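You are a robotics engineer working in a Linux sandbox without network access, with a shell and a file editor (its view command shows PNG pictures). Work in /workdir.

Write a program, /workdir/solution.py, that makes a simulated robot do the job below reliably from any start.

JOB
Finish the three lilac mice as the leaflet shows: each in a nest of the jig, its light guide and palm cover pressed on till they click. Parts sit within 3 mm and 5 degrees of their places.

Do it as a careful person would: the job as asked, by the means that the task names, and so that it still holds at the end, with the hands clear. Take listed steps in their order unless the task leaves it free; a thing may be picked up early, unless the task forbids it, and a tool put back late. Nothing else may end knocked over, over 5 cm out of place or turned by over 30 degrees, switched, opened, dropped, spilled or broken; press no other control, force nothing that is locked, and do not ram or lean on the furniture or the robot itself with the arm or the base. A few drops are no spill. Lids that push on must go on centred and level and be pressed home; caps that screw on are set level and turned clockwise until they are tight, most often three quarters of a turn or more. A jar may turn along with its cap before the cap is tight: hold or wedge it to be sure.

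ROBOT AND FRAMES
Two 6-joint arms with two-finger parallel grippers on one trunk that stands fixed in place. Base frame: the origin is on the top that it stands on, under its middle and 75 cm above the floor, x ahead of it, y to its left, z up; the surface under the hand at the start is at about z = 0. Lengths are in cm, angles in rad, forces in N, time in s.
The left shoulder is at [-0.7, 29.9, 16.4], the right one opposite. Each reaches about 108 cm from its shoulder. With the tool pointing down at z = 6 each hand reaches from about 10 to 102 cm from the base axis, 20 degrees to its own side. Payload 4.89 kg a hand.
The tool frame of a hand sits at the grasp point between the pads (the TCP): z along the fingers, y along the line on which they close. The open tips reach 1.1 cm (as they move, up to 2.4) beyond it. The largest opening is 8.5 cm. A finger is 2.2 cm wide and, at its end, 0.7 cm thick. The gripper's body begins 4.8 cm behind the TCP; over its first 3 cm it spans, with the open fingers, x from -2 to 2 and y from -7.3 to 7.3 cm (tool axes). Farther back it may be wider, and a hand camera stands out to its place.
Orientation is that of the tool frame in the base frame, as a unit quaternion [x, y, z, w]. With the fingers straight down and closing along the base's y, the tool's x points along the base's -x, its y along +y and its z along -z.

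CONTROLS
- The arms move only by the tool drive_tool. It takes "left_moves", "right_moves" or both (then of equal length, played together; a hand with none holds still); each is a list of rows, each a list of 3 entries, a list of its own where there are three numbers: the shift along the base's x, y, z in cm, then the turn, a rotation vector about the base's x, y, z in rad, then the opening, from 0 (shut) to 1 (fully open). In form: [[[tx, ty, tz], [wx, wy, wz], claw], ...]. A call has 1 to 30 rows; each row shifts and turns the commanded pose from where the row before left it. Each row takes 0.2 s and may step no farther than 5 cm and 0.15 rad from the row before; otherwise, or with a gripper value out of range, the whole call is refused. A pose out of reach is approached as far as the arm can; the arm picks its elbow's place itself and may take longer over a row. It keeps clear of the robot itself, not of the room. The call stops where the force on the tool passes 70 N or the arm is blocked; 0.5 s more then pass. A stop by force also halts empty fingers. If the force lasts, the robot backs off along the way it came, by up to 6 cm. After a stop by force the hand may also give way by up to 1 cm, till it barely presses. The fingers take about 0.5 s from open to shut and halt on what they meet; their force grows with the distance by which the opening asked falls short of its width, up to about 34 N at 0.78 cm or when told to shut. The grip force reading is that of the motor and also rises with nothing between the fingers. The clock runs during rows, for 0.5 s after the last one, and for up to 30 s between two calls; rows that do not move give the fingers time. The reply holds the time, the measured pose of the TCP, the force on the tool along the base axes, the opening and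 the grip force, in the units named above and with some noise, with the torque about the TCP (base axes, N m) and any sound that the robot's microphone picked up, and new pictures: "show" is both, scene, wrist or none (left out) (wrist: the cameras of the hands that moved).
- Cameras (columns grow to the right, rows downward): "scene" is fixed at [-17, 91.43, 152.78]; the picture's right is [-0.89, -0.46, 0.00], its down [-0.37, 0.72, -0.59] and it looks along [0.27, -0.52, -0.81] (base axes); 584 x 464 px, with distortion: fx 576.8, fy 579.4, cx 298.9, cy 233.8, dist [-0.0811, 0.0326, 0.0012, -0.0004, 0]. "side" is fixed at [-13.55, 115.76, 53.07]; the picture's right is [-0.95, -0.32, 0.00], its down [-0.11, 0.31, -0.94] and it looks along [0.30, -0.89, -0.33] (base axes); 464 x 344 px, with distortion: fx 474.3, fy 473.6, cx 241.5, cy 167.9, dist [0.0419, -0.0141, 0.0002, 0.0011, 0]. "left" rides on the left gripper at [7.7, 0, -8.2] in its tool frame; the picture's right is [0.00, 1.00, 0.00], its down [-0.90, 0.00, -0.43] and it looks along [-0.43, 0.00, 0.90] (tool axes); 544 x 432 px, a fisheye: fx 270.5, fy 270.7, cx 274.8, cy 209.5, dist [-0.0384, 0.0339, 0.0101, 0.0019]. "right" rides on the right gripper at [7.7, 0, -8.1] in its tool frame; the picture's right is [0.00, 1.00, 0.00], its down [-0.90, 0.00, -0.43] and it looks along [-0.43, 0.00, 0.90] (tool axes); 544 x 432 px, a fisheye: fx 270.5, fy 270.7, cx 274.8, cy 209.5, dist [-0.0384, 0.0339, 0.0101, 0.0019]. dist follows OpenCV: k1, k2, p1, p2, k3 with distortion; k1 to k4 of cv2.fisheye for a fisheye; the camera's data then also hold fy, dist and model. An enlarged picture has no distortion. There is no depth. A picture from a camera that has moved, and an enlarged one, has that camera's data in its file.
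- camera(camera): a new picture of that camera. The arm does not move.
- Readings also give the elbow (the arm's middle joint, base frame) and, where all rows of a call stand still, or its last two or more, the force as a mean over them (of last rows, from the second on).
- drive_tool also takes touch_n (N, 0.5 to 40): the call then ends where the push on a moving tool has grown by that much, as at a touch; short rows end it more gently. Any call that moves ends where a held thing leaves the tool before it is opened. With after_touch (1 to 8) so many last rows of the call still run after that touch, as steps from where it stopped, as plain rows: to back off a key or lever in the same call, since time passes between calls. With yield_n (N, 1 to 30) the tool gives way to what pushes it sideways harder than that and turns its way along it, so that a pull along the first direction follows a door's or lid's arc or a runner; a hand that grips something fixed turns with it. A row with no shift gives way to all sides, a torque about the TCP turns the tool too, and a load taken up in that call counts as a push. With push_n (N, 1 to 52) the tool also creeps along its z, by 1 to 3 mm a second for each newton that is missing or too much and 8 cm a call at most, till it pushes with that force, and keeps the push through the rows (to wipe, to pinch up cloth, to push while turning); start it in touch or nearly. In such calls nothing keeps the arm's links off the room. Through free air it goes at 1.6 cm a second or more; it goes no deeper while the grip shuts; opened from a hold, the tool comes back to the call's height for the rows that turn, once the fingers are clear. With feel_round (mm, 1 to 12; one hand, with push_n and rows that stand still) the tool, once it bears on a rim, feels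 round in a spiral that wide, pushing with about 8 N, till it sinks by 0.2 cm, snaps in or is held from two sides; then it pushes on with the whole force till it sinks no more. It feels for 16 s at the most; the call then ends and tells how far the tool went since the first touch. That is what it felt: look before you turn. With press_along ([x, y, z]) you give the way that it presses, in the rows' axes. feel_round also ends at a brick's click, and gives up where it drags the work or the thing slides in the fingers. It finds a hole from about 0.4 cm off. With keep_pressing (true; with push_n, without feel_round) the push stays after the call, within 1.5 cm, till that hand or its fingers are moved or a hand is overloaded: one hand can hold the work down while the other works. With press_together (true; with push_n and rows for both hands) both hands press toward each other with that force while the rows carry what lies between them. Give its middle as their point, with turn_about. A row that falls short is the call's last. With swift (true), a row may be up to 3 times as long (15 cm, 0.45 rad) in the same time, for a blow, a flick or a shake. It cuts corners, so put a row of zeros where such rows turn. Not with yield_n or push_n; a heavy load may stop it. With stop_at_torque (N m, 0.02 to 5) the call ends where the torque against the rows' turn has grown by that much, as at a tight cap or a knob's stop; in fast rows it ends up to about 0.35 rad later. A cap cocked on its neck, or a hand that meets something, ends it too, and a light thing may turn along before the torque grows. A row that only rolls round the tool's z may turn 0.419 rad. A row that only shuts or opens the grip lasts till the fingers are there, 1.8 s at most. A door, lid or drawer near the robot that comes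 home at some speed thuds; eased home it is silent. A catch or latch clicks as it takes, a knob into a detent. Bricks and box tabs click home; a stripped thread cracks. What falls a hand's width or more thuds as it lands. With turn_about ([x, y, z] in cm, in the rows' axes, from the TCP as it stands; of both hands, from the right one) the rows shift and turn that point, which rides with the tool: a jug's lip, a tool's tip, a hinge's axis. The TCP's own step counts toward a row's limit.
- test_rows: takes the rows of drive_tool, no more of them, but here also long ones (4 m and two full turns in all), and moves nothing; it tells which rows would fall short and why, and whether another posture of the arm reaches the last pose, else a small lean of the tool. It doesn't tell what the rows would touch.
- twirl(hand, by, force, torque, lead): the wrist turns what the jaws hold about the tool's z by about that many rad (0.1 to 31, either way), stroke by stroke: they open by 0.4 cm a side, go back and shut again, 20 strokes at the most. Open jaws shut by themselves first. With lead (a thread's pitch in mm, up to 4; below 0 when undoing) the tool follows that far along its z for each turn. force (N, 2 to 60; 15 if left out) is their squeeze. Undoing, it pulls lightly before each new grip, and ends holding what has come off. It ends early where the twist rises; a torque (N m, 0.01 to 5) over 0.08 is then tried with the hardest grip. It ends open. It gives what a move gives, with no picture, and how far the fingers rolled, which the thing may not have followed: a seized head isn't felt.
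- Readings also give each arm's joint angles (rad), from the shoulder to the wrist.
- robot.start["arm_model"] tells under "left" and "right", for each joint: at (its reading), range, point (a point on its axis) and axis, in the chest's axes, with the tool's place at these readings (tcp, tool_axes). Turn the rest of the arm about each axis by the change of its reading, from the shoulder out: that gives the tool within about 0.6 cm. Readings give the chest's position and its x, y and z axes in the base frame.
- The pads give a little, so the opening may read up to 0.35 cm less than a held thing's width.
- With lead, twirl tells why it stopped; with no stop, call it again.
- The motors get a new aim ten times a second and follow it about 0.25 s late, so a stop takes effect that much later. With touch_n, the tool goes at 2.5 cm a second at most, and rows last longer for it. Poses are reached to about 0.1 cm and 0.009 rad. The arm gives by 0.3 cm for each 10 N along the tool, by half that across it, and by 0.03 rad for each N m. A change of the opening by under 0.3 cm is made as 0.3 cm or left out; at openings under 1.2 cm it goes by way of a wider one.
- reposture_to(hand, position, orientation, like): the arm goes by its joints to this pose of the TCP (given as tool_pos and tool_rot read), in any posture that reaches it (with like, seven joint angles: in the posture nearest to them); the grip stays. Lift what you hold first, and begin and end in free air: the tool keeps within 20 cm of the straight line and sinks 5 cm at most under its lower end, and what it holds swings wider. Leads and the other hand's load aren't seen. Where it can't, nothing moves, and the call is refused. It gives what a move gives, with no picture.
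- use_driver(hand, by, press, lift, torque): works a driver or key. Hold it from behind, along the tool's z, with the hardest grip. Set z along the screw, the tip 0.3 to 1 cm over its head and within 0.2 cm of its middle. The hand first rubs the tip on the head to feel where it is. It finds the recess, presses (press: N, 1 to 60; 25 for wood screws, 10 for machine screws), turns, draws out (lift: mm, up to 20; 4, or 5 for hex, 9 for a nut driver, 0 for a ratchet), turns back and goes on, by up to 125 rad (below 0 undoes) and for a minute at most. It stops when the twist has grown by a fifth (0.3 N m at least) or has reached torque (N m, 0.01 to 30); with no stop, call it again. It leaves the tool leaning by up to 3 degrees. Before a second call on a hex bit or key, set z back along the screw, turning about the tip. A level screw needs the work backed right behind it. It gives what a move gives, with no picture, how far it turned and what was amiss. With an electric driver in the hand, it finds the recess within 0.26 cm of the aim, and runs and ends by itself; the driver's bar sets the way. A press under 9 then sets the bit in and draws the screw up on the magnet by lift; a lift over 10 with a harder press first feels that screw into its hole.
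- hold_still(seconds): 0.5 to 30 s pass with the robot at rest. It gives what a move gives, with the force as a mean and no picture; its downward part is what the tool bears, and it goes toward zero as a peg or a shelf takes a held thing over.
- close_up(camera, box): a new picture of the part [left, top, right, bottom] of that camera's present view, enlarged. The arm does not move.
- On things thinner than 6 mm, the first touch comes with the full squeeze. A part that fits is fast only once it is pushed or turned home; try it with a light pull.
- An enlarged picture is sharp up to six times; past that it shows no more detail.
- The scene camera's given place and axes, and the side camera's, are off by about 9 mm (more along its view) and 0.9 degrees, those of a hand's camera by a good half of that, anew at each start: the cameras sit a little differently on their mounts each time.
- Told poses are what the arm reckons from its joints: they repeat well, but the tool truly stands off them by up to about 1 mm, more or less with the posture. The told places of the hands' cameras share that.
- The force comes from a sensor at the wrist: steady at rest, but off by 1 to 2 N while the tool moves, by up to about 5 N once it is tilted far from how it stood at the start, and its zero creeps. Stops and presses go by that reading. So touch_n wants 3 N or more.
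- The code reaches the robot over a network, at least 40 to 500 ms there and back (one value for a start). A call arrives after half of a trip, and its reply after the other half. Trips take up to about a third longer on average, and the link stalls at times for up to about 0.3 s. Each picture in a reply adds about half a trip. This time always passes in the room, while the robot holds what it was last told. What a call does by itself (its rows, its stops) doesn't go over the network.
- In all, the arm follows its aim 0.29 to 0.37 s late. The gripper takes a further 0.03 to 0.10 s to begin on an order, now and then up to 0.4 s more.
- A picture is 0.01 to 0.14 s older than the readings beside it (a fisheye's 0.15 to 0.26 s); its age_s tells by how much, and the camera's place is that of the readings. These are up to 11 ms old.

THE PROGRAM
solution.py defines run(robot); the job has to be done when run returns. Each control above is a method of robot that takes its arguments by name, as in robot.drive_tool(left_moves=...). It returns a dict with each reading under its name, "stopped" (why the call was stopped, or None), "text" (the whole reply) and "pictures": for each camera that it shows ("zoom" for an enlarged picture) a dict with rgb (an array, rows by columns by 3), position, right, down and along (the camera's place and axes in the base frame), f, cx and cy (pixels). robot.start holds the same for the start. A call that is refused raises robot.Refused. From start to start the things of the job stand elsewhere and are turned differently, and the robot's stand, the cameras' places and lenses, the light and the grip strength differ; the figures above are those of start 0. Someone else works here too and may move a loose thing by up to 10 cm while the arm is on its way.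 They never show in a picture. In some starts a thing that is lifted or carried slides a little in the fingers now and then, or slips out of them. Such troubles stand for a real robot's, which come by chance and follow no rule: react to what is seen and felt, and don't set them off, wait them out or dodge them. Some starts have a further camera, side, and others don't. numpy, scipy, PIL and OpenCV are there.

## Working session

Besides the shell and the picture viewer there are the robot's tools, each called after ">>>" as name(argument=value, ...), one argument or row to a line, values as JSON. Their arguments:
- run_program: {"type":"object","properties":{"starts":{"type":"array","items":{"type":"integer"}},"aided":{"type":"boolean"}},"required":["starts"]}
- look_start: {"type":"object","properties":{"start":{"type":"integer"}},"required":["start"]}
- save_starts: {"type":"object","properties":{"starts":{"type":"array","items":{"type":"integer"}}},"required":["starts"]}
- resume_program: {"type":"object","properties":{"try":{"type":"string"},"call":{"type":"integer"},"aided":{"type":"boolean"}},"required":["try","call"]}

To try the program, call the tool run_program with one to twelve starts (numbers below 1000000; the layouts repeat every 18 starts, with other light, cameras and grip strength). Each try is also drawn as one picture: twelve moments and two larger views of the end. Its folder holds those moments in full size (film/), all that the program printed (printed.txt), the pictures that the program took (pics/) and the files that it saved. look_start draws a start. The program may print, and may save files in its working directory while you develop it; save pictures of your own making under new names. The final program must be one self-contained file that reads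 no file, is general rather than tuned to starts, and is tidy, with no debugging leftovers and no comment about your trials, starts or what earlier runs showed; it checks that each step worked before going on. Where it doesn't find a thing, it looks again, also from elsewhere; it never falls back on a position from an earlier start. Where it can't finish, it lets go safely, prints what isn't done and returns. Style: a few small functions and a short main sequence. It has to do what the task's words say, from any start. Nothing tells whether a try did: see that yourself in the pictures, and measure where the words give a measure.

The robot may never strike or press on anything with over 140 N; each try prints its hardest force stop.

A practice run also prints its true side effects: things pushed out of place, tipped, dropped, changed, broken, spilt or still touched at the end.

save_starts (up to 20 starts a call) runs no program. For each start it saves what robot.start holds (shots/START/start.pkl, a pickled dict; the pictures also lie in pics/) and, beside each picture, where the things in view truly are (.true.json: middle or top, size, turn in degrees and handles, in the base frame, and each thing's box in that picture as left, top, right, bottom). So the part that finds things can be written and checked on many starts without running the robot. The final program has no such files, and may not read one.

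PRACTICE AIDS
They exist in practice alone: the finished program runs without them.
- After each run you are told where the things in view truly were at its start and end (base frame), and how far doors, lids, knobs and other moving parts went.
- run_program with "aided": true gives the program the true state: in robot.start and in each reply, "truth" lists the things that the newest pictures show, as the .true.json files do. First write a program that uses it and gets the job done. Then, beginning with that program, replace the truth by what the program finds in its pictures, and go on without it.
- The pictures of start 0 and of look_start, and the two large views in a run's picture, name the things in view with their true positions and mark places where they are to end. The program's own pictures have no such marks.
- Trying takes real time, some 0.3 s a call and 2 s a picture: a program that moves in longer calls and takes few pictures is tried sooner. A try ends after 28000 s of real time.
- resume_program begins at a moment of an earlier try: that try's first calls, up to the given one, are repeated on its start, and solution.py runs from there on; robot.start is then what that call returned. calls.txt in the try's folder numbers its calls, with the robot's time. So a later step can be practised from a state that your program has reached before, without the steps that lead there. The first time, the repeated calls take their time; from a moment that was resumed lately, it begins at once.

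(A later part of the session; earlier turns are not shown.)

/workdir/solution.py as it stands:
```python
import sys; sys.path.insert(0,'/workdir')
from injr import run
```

>>> run_program(
  starts=[438,439,440,441,442,443],
)

```text
start 438: the program ran to its end; ended at 1250 s after 703 calls; force stops 0; side effects: none; picture: runs/086_start438/film.png
truly, at the start (base frame, cm): bare lilac mouse middle [21.1, 11.2, 1.9], turned -70.0 degrees; bare lilac mouse middle [43.5, 16.3, 1.9], turned 135.0 degrees; bare lilac mouse middle [21.5, 36.8, 1.9], turned -147.0 degrees; pink light guide middle [28.8, -33.8, 1.6], turned -90.0 degrees; lilac palm cover middle [27.8, -44.0, 1.6], turned -95.0 degrees; pink light guide middle [37.0, -33.8, 1.6], turned -90.0 degrees; lilac palm cover middle [37.1, -43.4, 1.6], turned -79.0 degrees; pink light guide middle [45.2, -33.8, 1.6], turned -90.0 degrees; lilac palm cover middle [45.2, -43.1, 1.6], turned -90.0 degrees; leaflet middle [64.4, 3.4, 13.3], turned -91.0 degrees; yellow speed button middle [44.2, 17.0, 3.4], slid to -0.0 (shut 0.0, open 0.1); right mouse button middle [46.7, 17.0, 2.7], turned to -0.0 degrees (shut 0.0, open 1.0); scroll wheel middle [46.0, 18.8, 2.4], turned to -0.0 degrees (shut 0.0, open 360.0); left mouse button middle [44.1, 19.5, 2.7], turned to -0.0 degrees (shut 0.0, open 1.0); yellow thumb button middle [42.2, 19.4, 2.2], slid to -0.0 (shut 0.0, open 0.1); yellow thumb button middle [20.9, 7.8, 2.2], slid to -0.0 (shut 0.0, open 0.1)
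truly, at the end (base frame, cm): bare lilac mouse middle [37.7, -10.0, 2.9], turned -90.0 degrees; bare lilac mouse middle [37.7, -19.9, 2.9], turned -91.0 degrees; bare lilac mouse middle [37.6, 0.0, 2.9], turned -90.0 degrees; pink light guide middle [38.7, 0.0, 3.8], turned -91.0 degrees; lilac palm cover middle [41.5, 0.0, 3.4], turned -90.0 degrees; pink light guide middle [38.8, -10.0, 3.8], turned -90.0 degrees; lilac palm cover middle [41.6, -9.9, 3.4], turned -89.0 degrees; pink light guide middle [38.8, -19.9, 3.8], turned -91.0 degrees; lilac palm cover middle [41.6, -19.9, 3.4], turned -91.0 degrees; yellow speed button middle [36.6, 0.1, 4.4], slid to -0.0 (shut 0.0, open 0.1); left mouse button middle [34.9, -1.8, 3.7], turned to -0.0 degrees (shut 0.0, open 1.0); right mouse button middle [35.0, 1.9, 3.7], turned to -0.0 degrees (shut 0.0, open 1.0); yellow speed button middle [36.8, -10.0, 4.4], slid to -0.0 (shut 0.0, open 0.1); yellow thumb button middle [36.3, -3.0, 3.2], slid to -0.0 (shut 0.0, open 0.1); scroll wheel middle [34.1, 0.1, 3.4], turned to -0.2 degrees (shut 0.0, open 360.0); right mouse button middle [35.1, -8.2, 3.7], turned to -0.0 degrees (shut 0.0, open 1.0)
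truly, parts that move: yellow speed button slides from 0 (shut) to 1 (open) mm: -0 at the start, -0 to -0 on the way, -0 at the end; right mouse button turns from 0 (shut) to 1 (open) degrees: -0 at the start, -0 to 1.4 on the way, -0 at the end; scroll wheel turns from 0 (shut) to 360 (open) degrees: -0 at the start, -0.2 to -0 on the way, -0.2 at the end; left mouse button turns from 0 (shut) to 1 (open) degrees: -0 at the start, -0 to -0 on the way, -0 at the end; yellow thumb button slides from 0 (shut) to 1 (open) mm: -0 at the start, -0 to -0 on the way, -0 at the end; right mouse button turns from 0 (shut) to 1 (open) degrees: -0 at the start, -0 to -0 on the way, -0 at the end; right mouse button turns from 0 (shut) to 1 (open) degrees: -0 at the start, -0 to -0 on the way, -0 at the end; right mouse button turns from 0 (shut) to 1 (open) degrees: -0 at the start, -0 to -0 on the way, -0 at the end
133 right : stopped in row 14 (right hand): held thing l
440 held after 1
465 held after 1
543 held after 1
621 held after 1
644 held after 1
698 DONE after 1
calls 703 pics 134 t 1250.0 real 884

start 439: the program ran to its end; ended at 1435 s after 809 calls; force stops 0; side effects: none; picture: runs/086_start439/film.png
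truly, at the start (base frame, cm): bare lilac mouse middle [26.9, 20.9, 1.9], turned 124.0 degrees; bare lilac mouse middle [53.9, 21.6, 1.9], turned 19.0 degrees; bare lilac mouse middle [23.0, 40.0, 1.9], turned 96.0 degrees; pink light guide middle [23.8, -28.8, 1.6], turned -90.0 degrees; lilac palm cover middle [23.5, -37.1, 1.6], turned -86.0 degrees; pink light guide middle [32.0, -28.8, 1.6], turned -90.0 degrees; lilac palm cover middle [32.9, -37.2, 1.6], turned -89.0 degrees; pink light guide middle [40.2, -28.8, 1.6], turned -90.0 degrees; lilac palm cover middle [40.6, -38.5, 1.6], turned -82.0 degrees; leaflet middle [58.7, -10.1, 13.3], turned -81.0 degrees; right mouse button middle [53.1, 18.5, 2.7], turned to -0.0 degrees (shut 0.0, open 1.0); scroll wheel middle [55.0, 18.3, 2.4], turned to -0.0 degrees (shut 0.0, open 360.0); yellow speed button middle [54.2, 20.7, 3.4], slid to -0.0 (shut 0.0, open 0.1); left mouse button middle [56.5, 19.7, 2.7], turned to -0.0 degrees (shut 0.0, open 1.0); right mouse button middle [30.1, 20.8, 2.7], turned to -0.0 degrees (shut 0.0, open 1.0)
truly, at the end (base frame, cm): bare lilac mouse middle [32.6, -15.0, 2.9], turned -91.0 degrees; bare lilac mouse middle [32.6, -4.9, 2.9], turned -89.0 degrees; bare lilac mouse middle [32.7, 4.9, 2.9], turned -89.0 degrees; pink light guide middle [33.8, 4.9, 3.8], turned -89.0 degrees; lilac palm cover middle [36.6, 5.0, 3.4], turned -87.0 degrees; pink light guide middle [33.6, -4.9, 3.8], turned -89.0 degrees; lilac palm cover middle [36.4, -4.9, 3.4], turned -89.0 degrees; pink light guide middle [33.6, -15.0, 3.8], turned -91.0 degrees; lilac palm cover middle [36.4, -15.0, 3.4], turned -91.0 degrees; yellow speed button middle [31.8, 4.9, 4.4], slid to -0.0 (shut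 0.0, open 0.1); left mouse button middle [30.1, 3.0, 3.7], turned to -0.0 degrees (shut 0.0, open 1.0); right mouse button middle [30.1, 6.7, 3.7], turned to -0.0 degrees (shut 0.0, open 1.0); yellow thumb button middle [31.5, 1.8, 3.2], slid to -0.0 (shut 0.0, open 0.1); yellow speed button middle [31.6, -4.9, 4.4], slid to -0.0 (shut 0.0, open 0.1); scroll wheel middle [29.3, 4.8, 3.4], turned to 0.0 degrees (shut 0.0, open 360.0); right mouse button middle [29.9, -3.1, 3.7], turned to -0.0 degrees (shut 0.0, open 1.0)
truly, parts that move: right mouse button turns from 0 (shut) to 1 (open) degrees: -0 at the start, -0 to -0 on the way, -0 at the end; scroll wheel turns from 0 (shut) to 360 (open) degrees: -0 at the start, -0 to -0 on the way, 0 at the end; yellow speed button slides from 0 (shut) to 1 (open) mm: -0 at the start, -0 to -0 on the way, -0 at the end; left mouse button turns from 0 (shut) to 1 (open) degrees: -0 at the start, -0 to -0 on the way, -0 at the end; right mouse button turns from 0 (shut) to 1 (open) degrees: -0 at the start, -0 to -0 on the way, -0 at the end; right mouse button turns from 0 (shut) to 1 (open) degrees: -0 at the start, -0 to -0 on the way, -0 at the end; right mouse button turns from 0 (shut) to 1 (open) degrees: -0 at the start, -0 to -0 on the way, -0 at the end; left mouse button turns from 0 (shut) to 1 (open) degrees: -0 at the start, -0 to -0 on the way, -0 at the end
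417 held after 1
474 held after 1
499 held after 1
524 held after 1
544 palm cover is not between fingers.
553 PUSH [ 8.9 -4.9]
576 held after 2
804 DONE after 4
calls 809 pics 161 t 1434.8 real 1034

start 440: the program ran to its end; ended at 1346 s after 777 calls; force stops 0; side effects: none; picture: runs/086_start440/film.png
truly, at the start (base frame, cm): bare lilac mouse middle [9.9, 24.9, 1.9], turned -47.0 degrees; bare lilac mouse middle [32.8, 61.5, 1.9], turned -82.0 degrees; bare lilac mouse middle [14.9, 72.9, 1.9], turned -47.0 degrees; pink light guide middle [23.8, 1.2, 1.6], turned -90.0 degrees; lilac palm cover middle [24.1, -8.0, 1.6], turned -93.0 degrees; pink light guide middle [32.0, 1.2, 1.6], turned -90.0 degrees; lilac palm cover middle [31.3, -7.7, 1.6], turned -90.0 degrees; pink light guide middle [40.2, 1.2, 1.6], turned -90.0 degrees; lilac palm cover middle [41.2, -7.2, 1.6], turned -88.0 degrees; leaflet middle [58.0, 24.2, 13.3], turned -88.0 degrees; yellow speed button middle [31.8, 61.3, 3.4], slid to -0.0 (shut 0.0, open 0.1); yellow thumb button middle [32.0, 58.3, 2.2], slid to -0.0 (shut 0.0, open 0.1); left mouse button middle [30.4, 59.3, 2.7], turned to -0.0 degrees (shut 0.0, open 1.0); scroll wheel middle [29.4, 61.0, 2.4], turned to -0.0 degrees (shut 0.0, open 360.0); right mouse button middle [29.9, 62.9, 2.7], turned to -0.0 degrees (shut 0.0, open 1.0); yellow thumb button middle [16.1, 69.8, 2.2], slid to -0.0 (shut 0.0, open 0.1)
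truly, at the end (base frame, cm): bare lilac mouse middle [32.7, 35.1, 2.9], turned -91.0 degrees; bare lilac mouse middle [32.7, 15.0, 2.9], turned -90.0 degrees; bare lilac mouse middle [32.6, 24.8, 2.9], turned -91.0 degrees; pink light guide middle [33.8, 35.1, 3.8], turned -92.0 degrees; lilac palm cover middle [36.6, 35.0, 3.4], turned -91.0 degrees; pink light guide middle [33.7, 24.8, 3.8], turned -91.0 degrees; lilac palm cover middle [36.5, 24.8, 3.4], turned -91.0 degrees; pink light guide middle [33.8, 15.0, 3.8], turned -90.0 degrees; lilac palm cover middle [36.6, 15.0, 3.4], turned -92.0 degrees; yellow speed button middle [31.8, 35.2, 4.4], slid to -0.0 (shut 0.0, open 0.1); left mouse button middle [30.0, 33.4, 3.7], turned to -0.0 degrees (shut 0.0, open 1.0); right mouse button middle [30.1, 37.0, 3.7], turned to -0.0 degrees (shut 0.0, open 1.0); yellow thumb button middle [31.4, 32.1, 3.2], slid to -0.0 (shut 0.0, open 0.1); scroll wheel middle [29.3, 35.2, 3.4], turned to -0.0 degrees (shut 0.0, open 360.0); yellow speed button middle [31.6, 24.9, 4.4], slid to -0.0 (shut 0.0, open 0.1); right mouse button middle [30.0, 26.7, 3.7], turned to -0.0 degrees (shut 0.0, open 1.0)
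truly, parts that move: yellow speed button slides from 0 (shut) to 1 (open) mm: -0 at the start, -0 to -0 on the way, -0 at the end; yellow thumb button slides from 0 (shut) to 1 (open) mm: -0 at the start, -0 to -0 on the way, -0 at the end; left mouse button turns from 0 (shut) to 1 (open) degrees: -0 at the start, -0 to -0 on the way, -0 at the end; scroll wheel turns from 0 (shut) to 360 (open) degrees: -0 at the start, -0 to -0 on the way, -0 at the end; right mouse button turns from 0 (shut) to 1 (open) degrees: -0 at the start, -0 to -0 on the way, -0 at the end; left mouse button turns from 0 (shut) to 1 (open) degrees: -0 at the start, -0 to -0 on the way, -0 at the end; left mouse button turns from 0 (shut) to 1 (open) degrees: -0 at the start, -0 to -0 on the way, -0 at the end; right mouse button turns from 0 (shut) to 1 (open) degrees: -0 at the start, -0 to -0 on the way, -0 at the end
417 held after 1
460 tipped palm cover was not gripped.
480 palm cover is not there.
493 palm cover is not there.
506 palm cover is not there.
601 held after 5
626 held after 1
654 held after 1
680 held after 1
772 DONE after 1
calls 777 pics 154 t 1345.5 real 968

start 441: the program ran to its end; ended at 1340 s after 704 calls; force stops 0; side effects: none; picture: runs/086_start441/film.png
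truly, at the start (base frame, cm): bare lilac mouse middle [44.7, 41.4, 1.9], turned 89.0 degrees; bare lilac mouse middle [21.9, 13.6, 1.9], turned 42.0 degrees; bare lilac mouse middle [37.2, 25.2, 1.9], turned 151.0 degrees; pink light guide middle [28.8, -33.8, 1.6], turned -90.0 degrees; lilac palm cover middle [29.0, -43.0, 1.6], turned -89.0 degrees; pink light guide middle [37.0, -33.8, 1.6], turned -90.0 degrees; lilac palm cover middle [36.8, -42.8, 1.6], turned -99.0 degrees; pink light guide middle [45.2, -33.8, 1.6], turned -90.0 degrees; lilac palm cover middle [44.5, -44.2, 1.6], turned -87.0 degrees; leaflet middle [60.7, 1.7, 13.3], turned -85.0 degrees; right mouse button middle [40.0, 26.6, 2.7], turned to -0.0 degrees (shut 0.0, open 1.0); yellow speed button middle [37.6, 26.0, 3.4], slid to -0.0 (shut 0.0, open 0.1); scroll wheel middle [38.8, 28.2, 2.4], turned to -0.0 degrees (shut 0.0, open 360.0); left mouse button middle [36.8, 28.4, 2.7], turned to -0.0 degrees (shut 0.0, open 1.0); yellow thumb button middle [35.1, 27.8, 2.2], slid to -0.0 (shut 0.0, open 0.1); left mouse button middle [25.1, 12.8, 2.7], turned to -0.0 degrees (shut 0.0, open 1.0)
truly, at the end (base frame, cm): bare lilac mouse middle [37.7, -0.1, 2.9], turned -89.0 degrees; bare lilac mouse middle [37.7, -10.0, 2.9], turned -89.0 degrees; bare lilac mouse middle [37.6, -20.1, 2.9], turned -90.0 degrees; pink light guide middle [38.8, -0.1, 3.8], turned -89.0 degrees; lilac palm cover middle [41.6, -0.1, 3.4], turned -89.0 degrees; pink light guide middle [38.7, -10.0, 3.8], turned -89.0 degrees; lilac palm cover middle [41.5, -10.0, 3.4], turned -89.0 degrees; pink light guide middle [38.6, -20.1, 3.8], turned -90.0 degrees; lilac palm cover middle [41.4, -20.1, 3.4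], turned -90.0 degrees; yellow speed button middle [36.8, -0.1, 4.4], slid to -0.0 (shut 0.0, open 0.1); left mouse button middle [35.1, -2.0, 3.7], turned to -0.0 degrees (shut 0.0, open 1.0); right mouse button middle [35.1, 1.7, 3.7], turned to -0.0 degrees (shut 0.0, open 1.0); yellow thumb button middle [36.5, -3.2, 3.2], slid to -0.0 (shut 0.0, open 0.1); yellow speed button middle [36.7, -10.0, 4.4], slid to -0.0 (shut 0.0, open 0.1); scroll wheel middle [34.3, -0.2, 3.4], turned to -0.0 degrees (shut 0.0, open 360.0); leaflet middle [60.9, 1.8, 13.3], turned -84.0 degrees
truly, parts that move: right mouse button turns from 0 (shut) to 1 (open) degrees: -0 at the start, -0 to -0 on the way, -0 at the end; yellow speed button slides from 0 (shut) to 1 (open) mm: -0 at the start, -0 to -0 on the way, -0 at the end; scroll wheel turns from 0 (shut) to 360 (open) degrees: -0 at the start, -0 to -0 on the way, -0 at the end; left mouse button turns from 0 (shut) to 1 (open) degrees: -0 at the start, -0 to -0 on the way, -0 at the end; yellow thumb button slides from 0 (shut) to 1 (open) mm: -0 at the start, -0 to -0 on the way, -0 at the end; left mouse button turns from 0 (shut) to 1 (open) degrees: -0 at the start, -0 to -0 on the way, -0 at the end; left mouse button turns from 0 (shut) to 1 (open) degrees: -0 at the start, -0 to -0 on the way, -0 at the end; scroll wheel turns from 0 (shut) to 360 (open) degrees: -0 at the start, -0 to -0 on the way, -0 at the end
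420 held after 1
492 held after 1
512 palm cover is not between fingers.
521 PUSH [ 9.1 -5.3]
544 held after 2
569 held after 1
645 held after 1
699 DONE after 1
calls 704 pics 135 t 1339.9 real 930

start 442: the program ran to its end; ended at 1396 s after 815 calls; force stops 0; side effects: none; picture: runs/086_start442/film.png
truly, at the start (base frame, cm): bare lilac mouse middle [42.6, 18.4, 1.9], turned 89.0 degrees; bare lilac mouse middle [14.1, 10.5, 1.9], turned -99.0 degrees; bare lilac mouse middle [21.8, 36.2, 1.9], turned 137.0 degrees; pink light guide middle [28.8, -33.8, 1.6], turned -90.0 degrees; lilac palm cover middle [27.5, -42.8, 1.6], turned -94.0 degrees; pink light guide middle [37.0, -33.8, 1.6], turned -90.0 degrees; lilac palm cover middle [37.8, -43.5, 1.6], turned -89.0 degrees; pink light guide middle [45.2, -33.8, 1.6], turned -90.0 degrees; lilac palm cover middle [45.7, -42.6, 1.6], turned -86.0 degrees; leaflet middle [63.3, -7.0, 13.3], turned -92.0 degrees; right mouse button middle [45.2, 16.5, 2.7], turned to -0.0 degrees (shut 0.0, open 1.0); yellow speed button middle [43.6, 18.3, 3.4], slid to -0.0 (shut 0.0, open 0.1); scroll wheel middle [46.1, 18.3, 2.4], turned to -0.0 degrees (shut 0.0, open 360.0); left mouse button middle [45.3, 20.1, 2.7], turned to -0.0 degrees (shut 0.0, open 1.0); yellow thumb button middle [43.9, 21.4, 2.2], slid to -0.0 (shut 0.0, open 0.1); brass weight middle [43.0, -80.0, 0.8], turned -90.0 degrees
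truly, at the end (base frame, cm): bare lilac mouse middle [37.6, -20.1, 2.9], turned -91.0 degrees; bare lilac mouse middle [37.7, 0.1, 2.9], turned -90.0 degrees; bare lilac mouse middle [37.6, -9.9, 2.9], turned -89.0 degrees; pink light guide middle [38.7, 0.1, 3.8], turned -90.0 degrees; lilac palm cover middle [41.5, 0.1, 3.4], turned -90.0 degrees; pink light guide middle [38.7, -9.9, 3.8], turned -89.0 degrees; lilac palm cover middle [41.5, -9.9, 3.4], turned -89.0 degrees; pink light guide middle [38.7, -20.1, 3.8], turned -91.0 degrees; lilac palm cover middle [41.4, -20.2, 3.4], turned -92.0 degrees; yellow speed button middle [36.7, 0.1, 4.4], slid to -0.0 (shut 0.0, open 0.1); left mouse button middle [35.0, -1.8, 3.7], turned to -0.0 degrees (shut 0.0, open 1.0); right mouse button middle [35.0, 1.9, 3.7], turned to -0.0 degrees (shut 0.0, open 1.0); yellow thumb button middle [36.4, -3.0, 3.2], slid to -0.0 (shut 0.0, open 0.1); yellow speed button middle [36.6, -9.9, 4.4], slid to -0.0 (shut 0.0, open 0.1); scroll wheel middle [34.2, 0.1, 3.4], turned to -0.0 degrees (shut 0.0, open 360.0); right mouse button middle [34.9, -8.1, 3.7], turned to -0.0 degrees (shut 0.0, open 1.0)
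truly, parts that move: right mouse button turns from 0 (shut) to 1 (open) degrees: -0 at the start, -0 to -0 on the way, -0 at the end; yellow speed button slides from 0 (shut) to 1 (open) mm: -0 at the start, -0 to -0 on the way, -0 at the end; scroll wheel turns from 0 (shut) to 360 (open) degrees: -0 at the start, -0 to -0 on the way, -0 at the end; left mouse button turns from 0 (shut) to 1 (open) degrees: -0 at the start, -0 to -0 on the way, -0 at the end; yellow thumb button slides from 0 (shut) to 1 (open) mm: -0 at the start, -0 to -0 on the way, -0 at the end; left mouse button turns from 0 (shut) to 1 (open) degrees: -0 at the start, -0 to -0 on the way, -0 at the end; left mouse button turns from 0 (shut) to 1 (open) degrees: -0 at the start, -0 to -0 on the way, -0 at the end; right mouse button turns from 0 (shut) to 1 (open) degrees: -0 at the start, -0 to -0 on the way, -0 at the end
502 held after 1
598 held after 2
652 held after 1
732 held after 1
757 held after 1
810 DONE after 1
calls 815 pics 149 t 1395.7 real 991

start 443: the program ran to its end; ended at 1218 s after 673 calls; force stops 0; side effects: none; picture: runs/086_start443/film.png
truly, at the start (base frame, cm): bare lilac mouse middle [41.6, 11.8, 1.9], turned -82.0 degrees; bare lilac mouse middle [33.0, 24.4, 1.9], turned 88.0 degrees; bare lilac mouse middle [53.5, 32.6, 1.9], turned -153.0 degrees; pink light guide middle [28.8, -33.8, 1.6], turned -90.0 degrees; lilac palm cover middle [29.2, -43.6, 1.6], turned -94.0 degrees; pink light guide middle [37.0, -33.8, 1.6], turned -90.0 degrees; lilac palm cover middle [37.4, -43.7, 1.6], turned -83.0 degrees; pink light guide middle [45.2, -33.8, 1.6], turned -90.0 degrees; lilac palm cover middle [45.5, -43.4, 1.6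], turned -86.0 degrees; leaflet middle [62.8, -10.9, 13.3], turned -84.0 degrees; yellow thumb button middle [40.8, 8.6, 2.2], slid to -0.0 (shut 0.0, open 0.1); yellow speed button middle [40.7, 11.7, 3.4], slid to -0.0 (shut 0.0, open 0.1); left mouse button middle [39.3, 9.6, 2.7], turned to -0.0 degrees (shut 0.0, open 1.0); scroll wheel middle [38.2, 11.3, 2.4], turned to -0.0 degrees (shut 0.0, open 360.0); right mouse button middle [38.8, 13.2, 2.7], turned to -0.0 degrees (shut 0.0, open 1.0); right mouse button middle [35.6, 22.4, 2.7], turned to -0.0 degrees (shut 0.0, open 1.0)
truly, at the end (base frame, cm): bare lilac mouse middle [37.8, -20.1, 2.9], turned -89.0 degrees; bare lilac mouse middle [37.8, -10.0, 2.9], turned -90.0 degrees; bare lilac mouse middle [37.7, -0.2, 2.9], turned -90.0 degrees; pink light guide middle [38.8, -0.2, 3.8], turned -90.0 degrees; lilac palm cover middle [41.6, -0.1, 3.4], turned -90.0 degrees; pink light guide middle [38.8, -10.0, 3.8], turned -90.0 degrees; lilac palm cover middle [41.6, -10.0, 3.4], turned -91.0 degrees; pink light guide middle [38.8, -20.1, 3.8], turned -89.0 degrees; lilac palm cover middle [41.6, -20.0, 3.4], turned -90.0 degrees; yellow speed button middle [36.7, -0.2, 4.4], slid to -0.0 (shut 0.0, open 0.1); right mouse button middle [35.0, 1.6, 3.7], turned to -0.0 degrees (shut 0.0, open 1.0); left mouse button middle [35.0, -2.0, 3.7], turned to -0.0 degrees (shut 0.0, open 1.0); yellow speed button middle [36.8, -10.0, 4.4], slid to -0.0 (shut 0.0, open 0.1); yellow thumb button middle [36.5, -3.2, 3.2], slid to -0.0 (shut 0.0, open 0.1); scroll wheel middle [34.2, -0.2, 3.4], turned to -0.0 degrees (shut 0.0, open 360.0); right mouse button middle [35.1, -8.2, 3.7], turned to -0.0 degrees (shut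 0.0, open 1.0)
truly, parts that move: yellow thumb button slides from 0 (shut) to 1 (open) mm: -0 at the start, -0 to -0 on the way, -0 at the end; yellow speed button slides from 0 (shut) to 1 (open) mm: -0 at the start, -0 to -0 on the way, -0 at the end; left mouse button turns from 0 (shut) to 1 (open) degrees: -0 at the start, -0 to -0 on the way, -0 at the end; scroll wheel turns from 0 (shut) to 360 (open) degrees: -0 at the start, -0 to -0 on the way, -0 at the end; right mouse button turns from 0 (shut) to 1 (open) degrees: -0 at the start, -0 to -0 on the way, -0 at the end; right mouse button turns from 0 (shut) to 1 (open) degrees: -0 at the start, -0 to -0 on the way, -0 at the end; left mouse button turns from 0 (shut) to 1 (open) degrees: -0 at the start, -0 to -0 on the way, -0 at the end; right mouse button turns from 0 (shut) to 1 (open) degrees: -0 at the start, -0 to 0.9 on the way, -0 at the end
429 held after 1
455 held after 1
498 left : out of reach.
510 PUSH [-10.6   2.1]
534 held after 3
559 held after 1
584 held after 1
668 DONE after 1
calls 673 pics 129 t 1218.3 real 862
```

```bash
cd /workdir; cat core.py arm.py steps.py > main.py; cp main.py solution.py; cmp solution.py keep/main_086.py && python3 -m py_compile solution.py && wc -l solution.py; awk 'length>120' solution.py; grep -nE "^(import|from) |open\(|pickle|truth|#[^ ]|  # " solution.py; sed -n '/rescuing what has/,/^def brush_off/p' solution.py
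```

```text
1147 solution.py
7:from contextlib import suppress
8:from types import SimpleNamespace
10:import cv2
11:import numpy as np
12:from numpy.linalg import inv, norm
13:from scipy.ndimage import gaussian_filter1d
14:from scipy.spatial.transform import Rotation
# ---------------------------------------------------------------- rescuing what has slipped out

def floor_under(arm, foot, opening):
    """How low the fingertips of a vertical hand can get at a place."""
    along, across, height = place(inv(foot) @ arm.jig, FIXTURES).T
    return np.max((height - 2.2 * (np.abs(across) - opening / 2 - .7).clip(0))[np.abs(along) < 1.3], initial=0)


def room_at(bench, pose):
    """How far a place is from the nearest mouse in the jig."""
    return norm(FIXTURES[FIXTURES[:, 2] > 1.1, :2] - bench.on_jig(pose), axis=1).min()


def plan_push(bench, cover, yaw, offset):
    """A level stroke of the shut fingertips against a cover, and how much good it promises."""
    way = frame(*cover[:2, 3], 0, yaw)
    floor = max(floor_under(bench.arm, way @ frame(offset, y), 0) for y in (-4.8, -3, -1))
    start, end = (way @ frame(offset, y, floor + 2.65, 180 * (abs(yaw) > 90))
                  for y in (-4.8, 3.5 - room_at(bench, cover)))
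    drawbacks = floor + 3 * (floor > 2) + .3 * abs(offset) + .5 * bench.tries(start, 1, 180)
    return SimpleNamespace(start=start, end=end, merit=room_at(bench, way @ frame(y=2)) - drawbacks)


def push_clear(bench, cover):
    """Push a cover away from the mice, from a side where the fingers get down to it."""
    pushes = [plan_push(bench, cover, yaw, offset) for yaw in range(-180, 180, 15) for offset in (0, -.5, .5, -1, 1)]
    push = max(pushes, key=lambda push: push.merit)
    bench.tried.append(push.start)
    arm = bench.arm_for(push.start, push.end)
    arm.grip(0)
    arm.move(frame(z=5) @ push.start)
    if not arm.touches(push.start, 4):
        arm.touches(push.end, 10)
    arm.rise(CARRY_Z)


def lift_out(arm, gap):
    """Take a cover from a gap between the mice, whichever way up it is."""
    arm.grip(8.5)
    arm.move(gap @ frame(0, 0, 10, 90))
    arm.touches(gap @ frame(0, 0, 3.3, 90), 4)
    for opening in np.arange(6.6, 2, -.4):
        arm.grip(opening)
        if arm.squeeze > 4:
            break
    arm.put_back_at = CLEARING @ frame(z=2.4)
    raise Trouble("the palm cover has to be set down first")


def free_cover(bench, found, pose):
    """Push a cover away from a mouse that was in the fingers' way, or lift it out from between two."""
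    (along, across), misses = bench.on_jig(pose), bench.tries(pose, 3, 180)
    if misses and 2 < room_at(bench, pose) < 5:
        push_clear(bench, pose)
        return bench.locate([COVER, TIPPED], pose[:2, 3])
    if (found is TIPPED or misses % 2) and abs(along) < 7.5 and abs(abs(across) - 5) < 2.5:
        bench.tried.append(pose)
        lift_out(bench.arm, bench.arm.jig @ frame(along, 5 * np.sign(across)))
    return found, pose


def brush_off(bench):
```

>>> run_program(
  starts=[444,445,446,447,448,449,450,451,452,453,454,455],
)

```text
start 444: the program ran to its end; ended at 833 s after 455 calls; force stops 0; side effects: none; picture: runs/087_start444/film.png
truly, at the start (base frame, cm): bare lilac mouse middle [45.4, 12.5, 1.9], turned -81.0 degrees; bare lilac mouse middle [34.3, 25.1, 1.9], turned -80.0 degrees; bare lilac mouse middle [41.5, 39.0, 1.9], turned -72.0 degrees; pink light guide middle [28.8, -33.8, 1.6], turned -90.0 degrees; lilac palm cover middle [28.2, -42.4, 1.6], turned -92.0 degrees; pink light guide middle [37.0, -33.8, 1.6], turned -90.0 degrees; lilac palm cover middle [35.5, -44.1, 1.6], turned -84.0 degrees; pink light guide middle [45.2, -33.8, 1.6], turned -90.0 degrees; lilac palm cover middle [44.3, -43.0, 1.6], turned -60.0 degrees; yellow thumb button middle [44.6, 9.3, 2.2], slid to -0.0 (shut 0.0, open 0.1); left mouse button middle [43.1, 10.3, 2.7], turned to -0.0 degrees (shut 0.0, open 1.0); yellow speed button middle [44.4, 12.4, 3.4], slid to -0.0 (shut 0.0, open 0.1); leaflet middle [64.5, -17.3, 13.3], turned -87.0 degrees; scroll wheel middle [42.0, 12.0, 2.4], turned to -0.0 degrees (shut 0.0, open 360.0); right mouse button middle [42.5, 13.9, 2.7], turned to -0.0 degrees (shut 0.0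, open 1.0); yellow thumb button middle [33.7, 21.9, 2.2], slid to -0.0 (shut 0.0, open 0.1)
truly, at the end (base frame, cm): bare lilac mouse middle [37.7, -20.1, 2.9], turned -90.0 degrees; bare lilac mouse middle [37.7, -10.1, 2.9], turned -90.0 degrees; bare lilac mouse middle [37.7, 0.0, 2.9], turned -90.0 degrees; pink light guide middle [38.7, 0.0, 3.8], turned -90.0 degrees; lilac palm cover middle [41.5, 0.0, 3.4], turned -90.0 degrees; pink light guide middle [38.8, -10.1, 3.8], turned -91.0 degrees; lilac palm cover middle [41.6, -10.1, 3.4], turned -91.0 degrees; pink light guide middle [38.7, -20.1, 3.8], turned -89.0 degrees; lilac palm cover middle [41.5, -20.1, 3.4], turned -90.0 degrees; yellow speed button middle [36.7, 0.0, 4.4], slid to -0.0 (shut 0.0, open 0.1); right mouse button middle [35.0, 1.8, 3.7], turned to -0.0 degrees (shut 0.0, open 1.0); left mouse button middle [35.0, -1.8, 3.7], turned to -0.0 degrees (shut 0.0, open 1.0); yellow thumb button middle [36.4, -3.1, 3.2], slid to -0.0 (shut 0.0, open 0.1); scroll wheel middle [34.2, 0.0, 3.4], turned to -0.0 degrees (shut 0.0, open 360.0); yellow speed button middle [36.8, -10.1, 4.4], slid to -0.0 (shut 0.0, open 0.1); right mouse button middle [35.1, -8.3, 3.7], turned to -0.0 degrees (shut 0.0, open 1.0)
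truly, parts that move: yellow thumb button slides from 0 (shut) to 1 (open) mm: -0 at the start, -0 to -0 on the way, -0 at the end; left mouse button turns from 0 (shut) to 1 (open) degrees: -0 at the start, -0 to -0 on the way, -0 at the end; yellow speed button slides from 0 (shut) to 1 (open) mm: -0 at the start, -0 to -0 on the way, -0 at the end; scroll wheel turns from 0 (shut) to 360 (open) degrees: -0 at the start, -0 to -0 on the way, -0 at the end; right mouse button turns from 0 (shut) to 1 (open) degrees: -0 at the start, -0 to -0 on the way, -0 at the end; right mouse button turns from 0 (shut) to 1 (open) degrees: -0 at the start, -0 to -0 on the way, -0 at the end; right mouse button turns from 0 (shut) to 1 (open) degrees: -0 at the start, -0 to -0 on the way, -0 at the end; left mouse button turns from 0 (shut) to 1 (open) degrees: -0 at the start, -0 to -0 on the way, -0 at the end

start 445: the program ran to its end; ended at 872 s after 461 calls; force stops 0; side effects: none; picture: runs/087_start445/film.png
truly, at the start (base frame, cm): bare lilac mouse middle [5.2, 18.4, 1.9], turned 88.0 degrees; bare lilac mouse middle [21.7, 42.6, 1.9], turned -100.0 degrees; bare lilac mouse middle [29.9, 54.7, 1.9], turned -75.0 degrees; pink light guide middle [18.8, -18.8, 1.6], turned -90.0 degrees; lilac palm cover middle [18.7, -29.3, 1.6], turned -95.0 degrees; pink light guide middle [27.0, -18.8, 1.6], turned -90.0 degrees; lilac palm cover middle [26.1, -29.3, 1.6], turned -87.0 degrees; pink light guide middle [35.2, -18.8, 1.6], turned -90.0 degrees; lilac palm cover middle [35.7, -29.2, 1.6], turned -85.0 degrees; leaflet middle [56.2, 5.3, 13.3], turned -87.0 degrees
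truly, at the end (base frame, cm): bare lilac mouse middle [27.7, 15.1, 2.9], turned -89.0 degrees; bare lilac mouse middle [27.7, -5.0, 2.9], turned -89.0 degrees; bare lilac mouse middle [27.6, 4.9, 2.9], turned -90.0 degrees; pink light guide middle [28.8, 15.1, 3.8], turned -90.0 degrees; lilac palm cover middle [31.6, 15.1, 3.4], turned -89.0 degrees; pink light guide middle [28.7, 4.9, 3.8], turned -90.0 degrees; lilac palm cover middle [31.5, 4.9, 3.4], turned -89.0 degrees; pink light guide middle [28.7, -5.0, 3.8], turned -90.0 degrees; lilac palm cover middle [31.5, -5.0, 3.4], turned -90.0 degrees; yellow speed button middle [26.7, 15.1, 4.4], slid to -0.0 (shut 0.0, open 0.1); right mouse button middle [25.0, 16.9, 3.7], turned to -0.0 degrees (shut 0.0, open 1.0); left mouse button middle [25.1, 13.2, 3.7], turned to -0.0 degrees (shut 0.0, open 1.0); yellow thumb button middle [26.5, 12.0, 3.2], slid to -0.0 (shut 0.0, open 0.1); scroll wheel middle [24.2, 15.1, 3.4], turned to 0.0 degrees (shut 0.0, open 360.0); yellow speed button middle [26.7, 4.9, 4.4], slid to -0.0 (shut 0.0, open 0.1); right mouse button middle [25.0, 6.8, 3.7], turned to -0.0 degrees (shut 0.0, open 1.0)
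truly, parts that move: yellow speed button slides from 0 (shut) to 1 (open) mm: -0 at the start, -0 to -0 on the way, -0 at the end; yellow thumb button slides from 0 (shut) to 1 (open) mm: -0 at the start, -0 to -0 on the way, -0 at the end; left mouse button turns from 0 (shut) to 1 (open) degrees: -0 at the start, -0 to -0 on the way, -0 at the end; scroll wheel turns from 0 (shut) to 360 (open) degrees: -0 at the start, -0 to -0 on the way, 0 at the end; right mouse button turns from 0 (shut) to 1 (open) degrees: -0 at the start, -0 to -0 on the way, -0 at the end; left mouse button turns from 0 (shut) to 1 (open) degrees: -0 at the start, -0 to -0 on the way, -0 at the end; left mouse button turns from 0 (shut) to 1 (open) degrees: -0 at the start, -0 to -0 on the way, -0 at the end; right mouse button turns from 0 (shut) to 1 (open) degrees: -0 at the start, -0 to -0 on the way, -0 at the end

start 446: the program ran to its end; ended at 764 s after 457 calls; force stops 0; side effects: none; picture: runs/087_start446/film.png
truly, at the start (base frame, cm): bare lilac mouse middle [41.3, 20.6, 1.9], turned 35.0 degrees; bare lilac mouse middle [10.9, 0.2, 1.9], turned -166.0 degrees; bare lilac mouse middle [22.6, 37.0, 1.9], turned -35.0 degrees; pink light guide middle [23.8, -28.8, 1.6], turned -90.0 degrees; lilac palm cover middle [22.7, -38.6, 1.6], turned -93.0 degrees; pink light guide middle [32.0, -28.8, 1.6], turned -90.0 degrees; lilac palm cover middle [31.9, -39.3, 1.6], turned -87.0 degrees; pink light guide middle [40.2, -28.8, 1.6], turned -90.0 degrees; lilac palm cover middle [40.3, -38.9, 1.6], turned -88.0 degrees; leaflet middle [60.9, 0.9, 13.3], turned -95.0 degrees; scroll wheel middle [43.2, 17.7, 2.4], turned to -0.0 degrees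 (shut 0.0, open 360.0); left mouse button middle [44.3, 19.4, 2.7], turned to -0.0 degrees (shut 0.0, open 1.0); right mouse button middle [41.3, 17.3, 2.7], turned to -0.0 degrees (shut 0.0, open 1.0); yellow speed button middle [41.8, 19.8, 3.4], slid to -0.0 (shut 0.0, open 0.1); yellow thumb button middle [44.5, 21.3, 2.2], slid to -0.0 (shut 0.0, open 0.1)
truly, at the end (base frame, cm): bare lilac mouse middle [32.7, -15.0, 2.9], turned -90.0 degrees; bare lilac mouse middle [32.7, 5.0, 2.9], turned -90.0 degrees; bare lilac mouse middle [32.7, -5.0, 2.9], turned -90.0 degrees; pink light guide middle [33.7, 5.0, 3.8], turned -90.0 degrees; lilac palm cover middle [36.5, 5.0, 3.4], turned -89.0 degrees; pink light guide middle [33.7, -5.0, 3.8], turned -90.0 degrees; lilac palm cover middle [36.5, -5.0, 3.4], turned -90.0 degrees; pink light guide middle [33.8, -15.0, 3.8], turned -90.0 degrees; lilac palm cover middle [36.6, -15.0, 3.4], turned -89.0 degrees; yellow speed button middle [31.7, 5.0, 4.4], slid to -0.0 (shut 0.0, open 0.1); right mouse button middle [30.0, 6.8, 3.7], turned to -0.0 degrees (shut 0.0, open 1.0); left mouse button middle [30.0, 3.2, 3.7], turned to -0.0 degrees (shut 0.0, open 1.0); yellow thumb button middle [31.4, 1.9, 3.2], slid to -0.0 (shut 0.0, open 0.1); yellow speed button middle [31.7, -5.0, 4.4], slid to -0.0 (shut 0.0, open 0.1); scroll wheel middle [29.2, 5.0, 3.4], turned to 0.0 degrees (shut 0.0, open 360.0); right mouse button middle [30.0, -3.2, 3.7], turned to -0.0 degrees (shut 0.0, open 1.0)
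truly, parts that move: scroll wheel turns from 0 (shut) to 360 (open) degrees: -0 at the start, -0 to -0 on the way, 0 at the end; left mouse button turns from 0 (shut) to 1 (open) degrees: -0 at the start, -0 to -0 on the way, -0 at the end; right mouse button turns from 0 (shut) to 1 (open) degrees: -0 at the start, -0 to -0 on the way, -0 at the end; yellow speed button slides from 0 (shut) to 1 (open) mm: -0 at the start, -0 to -0 on the way, -0 at the end; yellow thumb button slides from 0 (shut) to 1 (open) mm: -0 at the start, -0 to -0 on the way, -0 at the end; left mouse button turns from 0 (shut) to 1 (open) degrees: -0 at the start, -0 to -0 on the way, -0 at the end; left mouse button turns from 0 (shut) to 1 (open) degrees: -0 at the start, -0 to -0 on the way, -0 at the end; right mouse button turns from 0 (shut) to 1 (open) degrees: -0 at the start, -0 to -0 on the way, -0 at the end

start 447: the program ran to its end; ended at 921 s after 577 calls; force stops 0; side effects: none; picture: runs/087_start447/film.png
truly, at the start (base frame, cm): bare lilac mouse middle [34.0, 19.2, 1.9], turned -112.0 degrees; bare lilac mouse middle [13.7, 26.8, 1.9], turned 94.0 degrees; bare lilac mouse middle [40.3, 39.0, 1.9], turned -158.0 degrees; pink light guide middle [18.8, -28.8, 1.6], turned -90.0 degrees; lilac palm cover middle [19.2, -39.2, 1.6], turned -94.0 degrees; pink light guide middle [27.0, -28.8, 1.6], turned -90.0 degrees; lilac palm cover middle [27.4, -38.8, 1.6], turned -96.0 degrees; pink light guide middle [35.2, -28.8, 1.6], turned -90.0 degrees; lilac palm cover middle [35.1, -39.3, 1.6], turned -84.0 degrees; leaflet middle [54.0, -2.2, 13.3], turned -92.0 degrees; brass weight middle [33.0, -75.0, 0.8], turned -90.0 degrees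; yellow scroll wheel middle [26.0, -74.5, 1.8], turned -90.0 degrees; green circuit board middle [26.6, -84.2, 2.1], turned -90.0 degrees; blue click switch middle [19.5, -73.5, 1.6], turned -90.0 degrees; leaflet middle [50.9, -98.0, 13.3], turned -90.0 degrees; grey bottom shell middle [26.0, -98.0, 1.8], turned -90.0 degrees
truly, at the end (base frame, cm): bare lilac mouse middle [27.7, -14.9, 2.9], turned -90.0 degrees; bare lilac mouse middle [27.7, 5.0, 2.9], turned -91.0 degrees; bare lilac mouse middle [27.6, -5.0, 2.9], turned -90.0 degrees; pink light guide middle [28.8, 5.0, 3.8], turned -91.0 degrees; lilac palm cover middle [31.6, 4.9, 3.4], turned -90.0 degrees; pink light guide middle [28.7, -5.0, 3.8], turned -90.0 degrees; lilac palm cover middle [31.5, -5.0, 3.4], turned -89.0 degrees; pink light guide middle [28.8, -15.0, 3.8], turned -91.0 degrees; lilac palm cover middle [31.6, -15.0, 3.4], turned -90.0 degrees; yellow speed button middle [26.8, 5.0, 4.4], slid to -0.0 (shut 0.0, open 0.1); left mouse button middle [25.0, 3.2, 3.7], turned to -0.0 degrees (shut 0.0, open 1.0); right mouse button middle [25.1, 6.9, 3.7], turned to -0.0 degrees (shut 0.0, open 1.0); yellow thumb button middle [26.4, 1.9, 3.2], slid to -0.0 (shut 0.0, open 0.1); yellow speed button middle [26.6, -5.0, 4.4], slid to -0.0 (shut 0.0, open 0.1); scroll wheel middle [24.3, 5.0, 3.4], turned to -0.0 degrees (shut 0.0, open 360.0); right mouse button middle [24.9, -3.2, 3.7], turned to -0.0 degrees (shut 0.0, open 1.0)
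truly, parts that move: yellow speed button slides from 0 (shut) to 1 (open) mm: -0 at the start, -0 to -0 on the way, -0 at the end; right mouse button turns from 0 (shut) to 1 (open) degrees: -0 at the start, -0 to -0 on the way, -0 at the end; scroll wheel turns from 0 (shut) to 360 (open) degrees: -0 at the start, -0 to -0 on the way, -0 at the end; left mouse button turns from 0 (shut) to 1 (open) degrees: -0 at the start, -0 to -0 on the way, -0 at the end; yellow thumb button slides from 0 (shut) to 1 (open) mm: -0 at the start, -0 to -0 on the way, -0 at the end; right mouse button turns from 0 (shut) to 1 (open) degrees: -0 at the start, -0 to -0 on the way, -0 at the end; right mouse button turns from 0 (shut) to 1 (open) degrees: -0 at the start, -0 to -0 on the way, -0 at the end; scroll wheel turns from 0 (shut) to 360 (open) degrees: -0 at the start, -0 to -0 on the way, -0 at the end

start 448: the program ran to its end; ended at 720 s after 425 calls; force stops 0; side effects: none; picture: runs/087_start448/film.png
truly, at the start (base frame, cm): bare lilac mouse middle [13.8, 0.5, 1.9], turned 149.0 degrees; bare lilac mouse middle [38.0, 27.1, 1.9], turned 159.0 degrees; bare lilac mouse middle [39.6, 48.7, 1.9], turned -53.0 degrees; pink light guide middle [28.8, -23.8, 1.6], turned -90.0 degrees; lilac palm cover middle [27.6, -34.0, 1.6], turned -96.0 degrees; pink light guide middle [37.0, -23.8, 1.6], turned -90.0 degrees; lilac palm cover middle [35.9, -32.4, 1.6], turned -92.0 degrees; pink light guide middle [45.2, -23.8, 1.6], turned -90.0 degrees; lilac palm cover middle [44.2, -33.5, 1.6], turned -105.0 degrees; leaflet middle [60.5, 7.1, 13.3], turned -74.0 degrees; yellow speed button middle [38.3, 28.0, 3.4], slid to -0.0 (shut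 0.0, open 0.1); right mouse button middle [40.6, 28.9, 2.7], turned to -0.0 degrees (shut 0.0, open 1.0); scroll wheel middle [39.2, 30.3, 2.4], turned to -0.0 degrees (shut 0.0, open 360.0); brass weight middle [43.0, -70.0, 0.8], turned -90.0 degrees; left mouse button middle [37.2, 30.2, 2.7], turned to -0.0 degrees (shut 0.0, open 1.0); yellow scroll wheel middle [36.0, -69.5, 1.8], turned -90.0 degrees
truly, at the end (base frame, cm): bare lilac mouse middle [37.7, 10.0, 2.9], turned -89.0 degrees; bare lilac mouse middle [37.7, -9.8, 2.9], turned -89.0 degrees; bare lilac mouse middle [37.6, 0.0, 2.9], turned -89.0 degrees; pink light guide middle [38.8, 10.0, 3.8], turned -89.0 degrees; lilac palm cover middle [41.6, 10.0, 3.4], turned -89.0 degrees; pink light guide middle [38.7, 0.0, 3.8], turned -89.0 degrees; lilac palm cover middle [41.5, 0.1, 3.4], turned -89.0 degrees; pink light guide middle [38.7, -9.8, 3.8], turned -89.0 degrees; lilac palm cover middle [41.5, -9.8, 3.4], turned -88.0 degrees; yellow speed button middle [36.7, 10.0, 4.4], slid to -0.0 (shut 0.0, open 0.1); left mouse button middle [35.1, 8.1, 3.7], turned to -0.0 degrees (shut 0.0, open 1.0); right mouse button middle [35.0, 11.8, 3.7], turned to -0.0 degrees (shut 0.0, open 1.0); leaflet middle [60.5, 7.1, 13.3], turned -74.0 degrees; yellow thumb button middle [36.5, 6.9, 3.2], slid to -0.0 (shut 0.0, open 0.1); yellow speed button middle [36.7, 0.0, 4.4], slid to -0.0 (shut 0.0, open 0.1); scroll wheel middle [34.2, 10.0, 3.4], turned to -0.0 degrees (shut 0.0, open 360.0)
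truly, parts that move: yellow speed button slides from 0 (shut) to 1 (open) mm: -0 at the start, -0 to -0 on the way, -0 at the end; right mouse button turns from 0 (shut) to 1 (open) degrees: -0 at the start, -0 to -0 on the way, -0 at the end; scroll wheel turns from 0 (shut) to 360 (open) degrees: -0 at the start, -0 to -0 on the way, -0 at the end; left mouse button turns from 0 (shut) to 1 (open) degrees: -0 at the start, -0 to -0 on the way, -0 at the end; yellow thumb button slides from 0 (shut) to 1 (open) mm: -0 at the start, -0 to -0 on the way, -0 at the end; right mouse button turns from 0 (shut) to 1 (open) degrees: -0 at the start, -0 to -0 on the way, -0 at the end; right mouse button turns from 0 (shut) to 1 (open) degrees: -0 at the start, -0 to -0 on the way, -0 at the end; right mouse button turns from 0 (shut) to 1 (open) degrees: -0 at the start, -0 to -0 on the way, -0 at the end

start 449: the program ran to its end; ended at 893 s after 465 calls; force stops 1, the hardest at 70 N; side effects: none; picture: runs/087_start449/film.png
truly, at the start (base frame, cm): bare lilac mouse middle [13.2, -8.8, 1.9], turned -7.0 degrees; bare lilac mouse middle [13.8, 26.4, 1.9], turned 74.0 degrees; bare lilac mouse middle [35.2, 46.3, 1.9], turned 66.0 degrees; pink light guide middle [23.8, -28.8, 1.6], turned -90.0 degrees; lilac palm cover middle [23.5, -39.0, 1.6], turned -92.0 degrees; pink light guide middle [32.0, -28.8, 1.6], turned -90.0 degrees; lilac palm cover middle [31.2, -37.1, 1.6], turned -94.0 degrees; pink light guide middle [40.2, -28.8, 1.6], turned -90.0 degrees; lilac palm cover middle [38.9, -39.1, 1.6], turned -88.0 degrees; leaflet middle [56.0, -9.3, 13.3], turned -81.0 degrees; brass weight middle [38.0, -75.0, 0.8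], turned -90.0 degrees; yellow scroll wheel middle [31.0, -74.5, 1.8], turned -90.0 degrees; blue click switch middle [24.5, -73.5, 1.6], turned -90.0 degrees
truly, at the end (base frame, cm): bare lilac mouse middle [32.7, 5.0, 2.9], turned -90.0 degrees; bare lilac mouse middle [32.7, -5.0, 2.9], turned -90.0 degrees; bare lilac mouse middle [32.8, -15.0, 2.9], turned -90.0 degrees; pink light guide middle [33.8, 5.0, 3.8], turned -90.0 degrees; lilac palm cover middle [36.6, 5.0, 3.4], turned -91.0 degrees; pink light guide middle [33.8, -5.0, 3.8], turned -91.0 degrees; lilac palm cover middle [36.6, -5.0, 3.4], turned -90.0 degrees; pink light guide middle [33.8, -15.0, 3.8], turned -90.0 degrees; lilac palm cover middle [36.6, -15.0, 3.4], turned -90.0 degrees; yellow speed button middle [31.7, 5.0, 4.4], slid to -0.0 (shut 0.0, open 0.1); right mouse button middle [30.0, 6.8, 3.7], turned to -0.0 degrees (shut 0.0, open 1.0); left mouse button middle [30.1, 3.2, 3.7], turned to -0.0 degrees (shut 0.0, open 1.0); yellow thumb button middle [31.5, 1.9, 3.2], slid to -0.0 (shut 0.0, open 0.1); yellow speed button middle [31.7, -5.0, 4.4], slid to -0.0 (shut 0.0, open 0.1); scroll wheel middle [29.3, 5.0, 3.4], turned to -0.0 degrees (shut 0.0, open 360.0); right mouse button middle [30.1, -3.1, 3.7], turned to -0.0 degrees (shut 0.0, open 1.0)
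truly, parts that move: yellow speed button slides from 0 (shut) to 1 (open) mm: -0 at the start, -0 to -0 on the way, -0 at the end; left mouse button turns from 0 (shut) to 1 (open) degrees: -0 at the start, -0 to -0 on the way, -0 at the end; right mouse button turns from 0 (shut) to 1 (open) degrees: -0 at the start, -0 to -0 on the way, -0 at the end; scroll wheel turns from 0 (shut) to 360 (open) degrees: -0 at the start, -0 to -0 on the way, -0 at the end; yellow thumb button slides from 0 (shut) to 1 (open) mm: -0 at the start, -0 to -0 on the way, -0 at the end; left mouse button turns from 0 (shut) to 1 (open) degrees: -0 at the start, -0 to -0 on the way, -0 at the end; left mouse button turns from 0 (shut) to 1 (open) degrees: -0 at the start, -0 to -0 on the way, -0 at the end; right mouse button turns from 0 (shut) to 1 (open) degrees: -0 at the start, -0 to -0 on the way, -0 at the end

start 450: the program ran to its end; ended at 981 s after 557 calls; force stops 0; side effects: none; picture: runs/087_start450/film.png
truly, at the start (base frame, cm): bare lilac mouse middle [26.8, 18.0, 1.9], turned -22.0 degrees; bare lilac mouse middle [42.2, 19.2, 1.9], turned -19.0 degrees; bare lilac mouse middle [23.6, 35.3, 1.9], turned 176.0 degrees; pink light guide middle [28.8, -33.8, 1.6], turned -90.0 degrees; lilac palm cover middle [28.0, -43.6, 1.6], turned -89.0 degrees; pink light guide middle [37.0, -33.8, 1.6], turned -90.0 degrees; lilac palm cover middle [36.7, -42.6, 1.6], turned -92.0 degrees; pink light guide middle [45.2, -33.8, 1.6], turned -90.0 degrees; lilac palm cover middle [45.7, -42.6, 1.6], turned -82.0 degrees; leaflet middle [65.3, -10.2, 13.3], turned -90.0 degrees; left mouse button middle [43.1, 16.1, 2.7], turned to -0.0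 degrees (shut 0.0, open 1.0); scroll wheel middle [41.1, 16.0, 2.4], turned to -0.0 degrees (shut 0.0, open 360.0); yellow thumb button middle [44.7, 17.0, 2.2], slid to -0.0 (shut 0.0, open 0.1); yellow speed button middle [41.9, 18.3, 3.4], slid to -0.0 (shut 0.0, open 0.1); right mouse button middle [39.6, 17.3, 2.7], turned to -0.0 degrees (shut 0.0, open 1.0); yellow thumb button middle [29.2, 15.7, 2.2], slid to -0.0 (shut 0.0, open 0.1)
truly, at the end (base frame, cm): bare lilac mouse middle [37.6, -10.1, 2.9], turned -90.0 degrees; bare lilac mouse middle [37.6, -20.1, 2.9], turned -90.0 degrees; bare lilac mouse middle [37.7, 0.0, 2.9], turned -90.0 degrees; pink light guide middle [38.8, 0.0, 3.8], turned 90.0 degrees; lilac palm cover middle [41.6, 0.0, 3.4], turned -89.0 degrees; pink light guide middle [38.7, -10.1, 3.8], turned 90.0 degrees; lilac palm cover middle [41.5, -10.1, 3.4], turned -90.0 degrees; pink light guide middle [38.6, -20.0, 3.8], turned -91.0 degrees; lilac palm cover middle [41.4, -20.0, 3.4], turned -90.0 degrees; yellow speed button middle [36.7, 0.0, 4.4], slid to -0.0 (shut 0.0, open 0.1); right mouse button middle [35.0, 1.8, 3.7], turned to -0.0 degrees (shut 0.0, open 1.0); left mouse button middle [35.1, -1.8, 3.7], turned to -0.0 degrees (shut 0.0, open 1.0); yellow thumb button middle [36.5, -3.1, 3.2], slid to -0.0 (shut 0.0, open 0.1); scroll wheel middle [34.3, 0.0, 3.4], turned to 0.0 degrees (shut 0.0, open 360.0); yellow speed button middle [36.7, -10.1, 4.4], slid to -0.0 (shut 0.0, open 0.1); right mouse button middle [35.0, -8.3, 3.7], turned to -0.0 degrees (shut 0.0, open 1.0)
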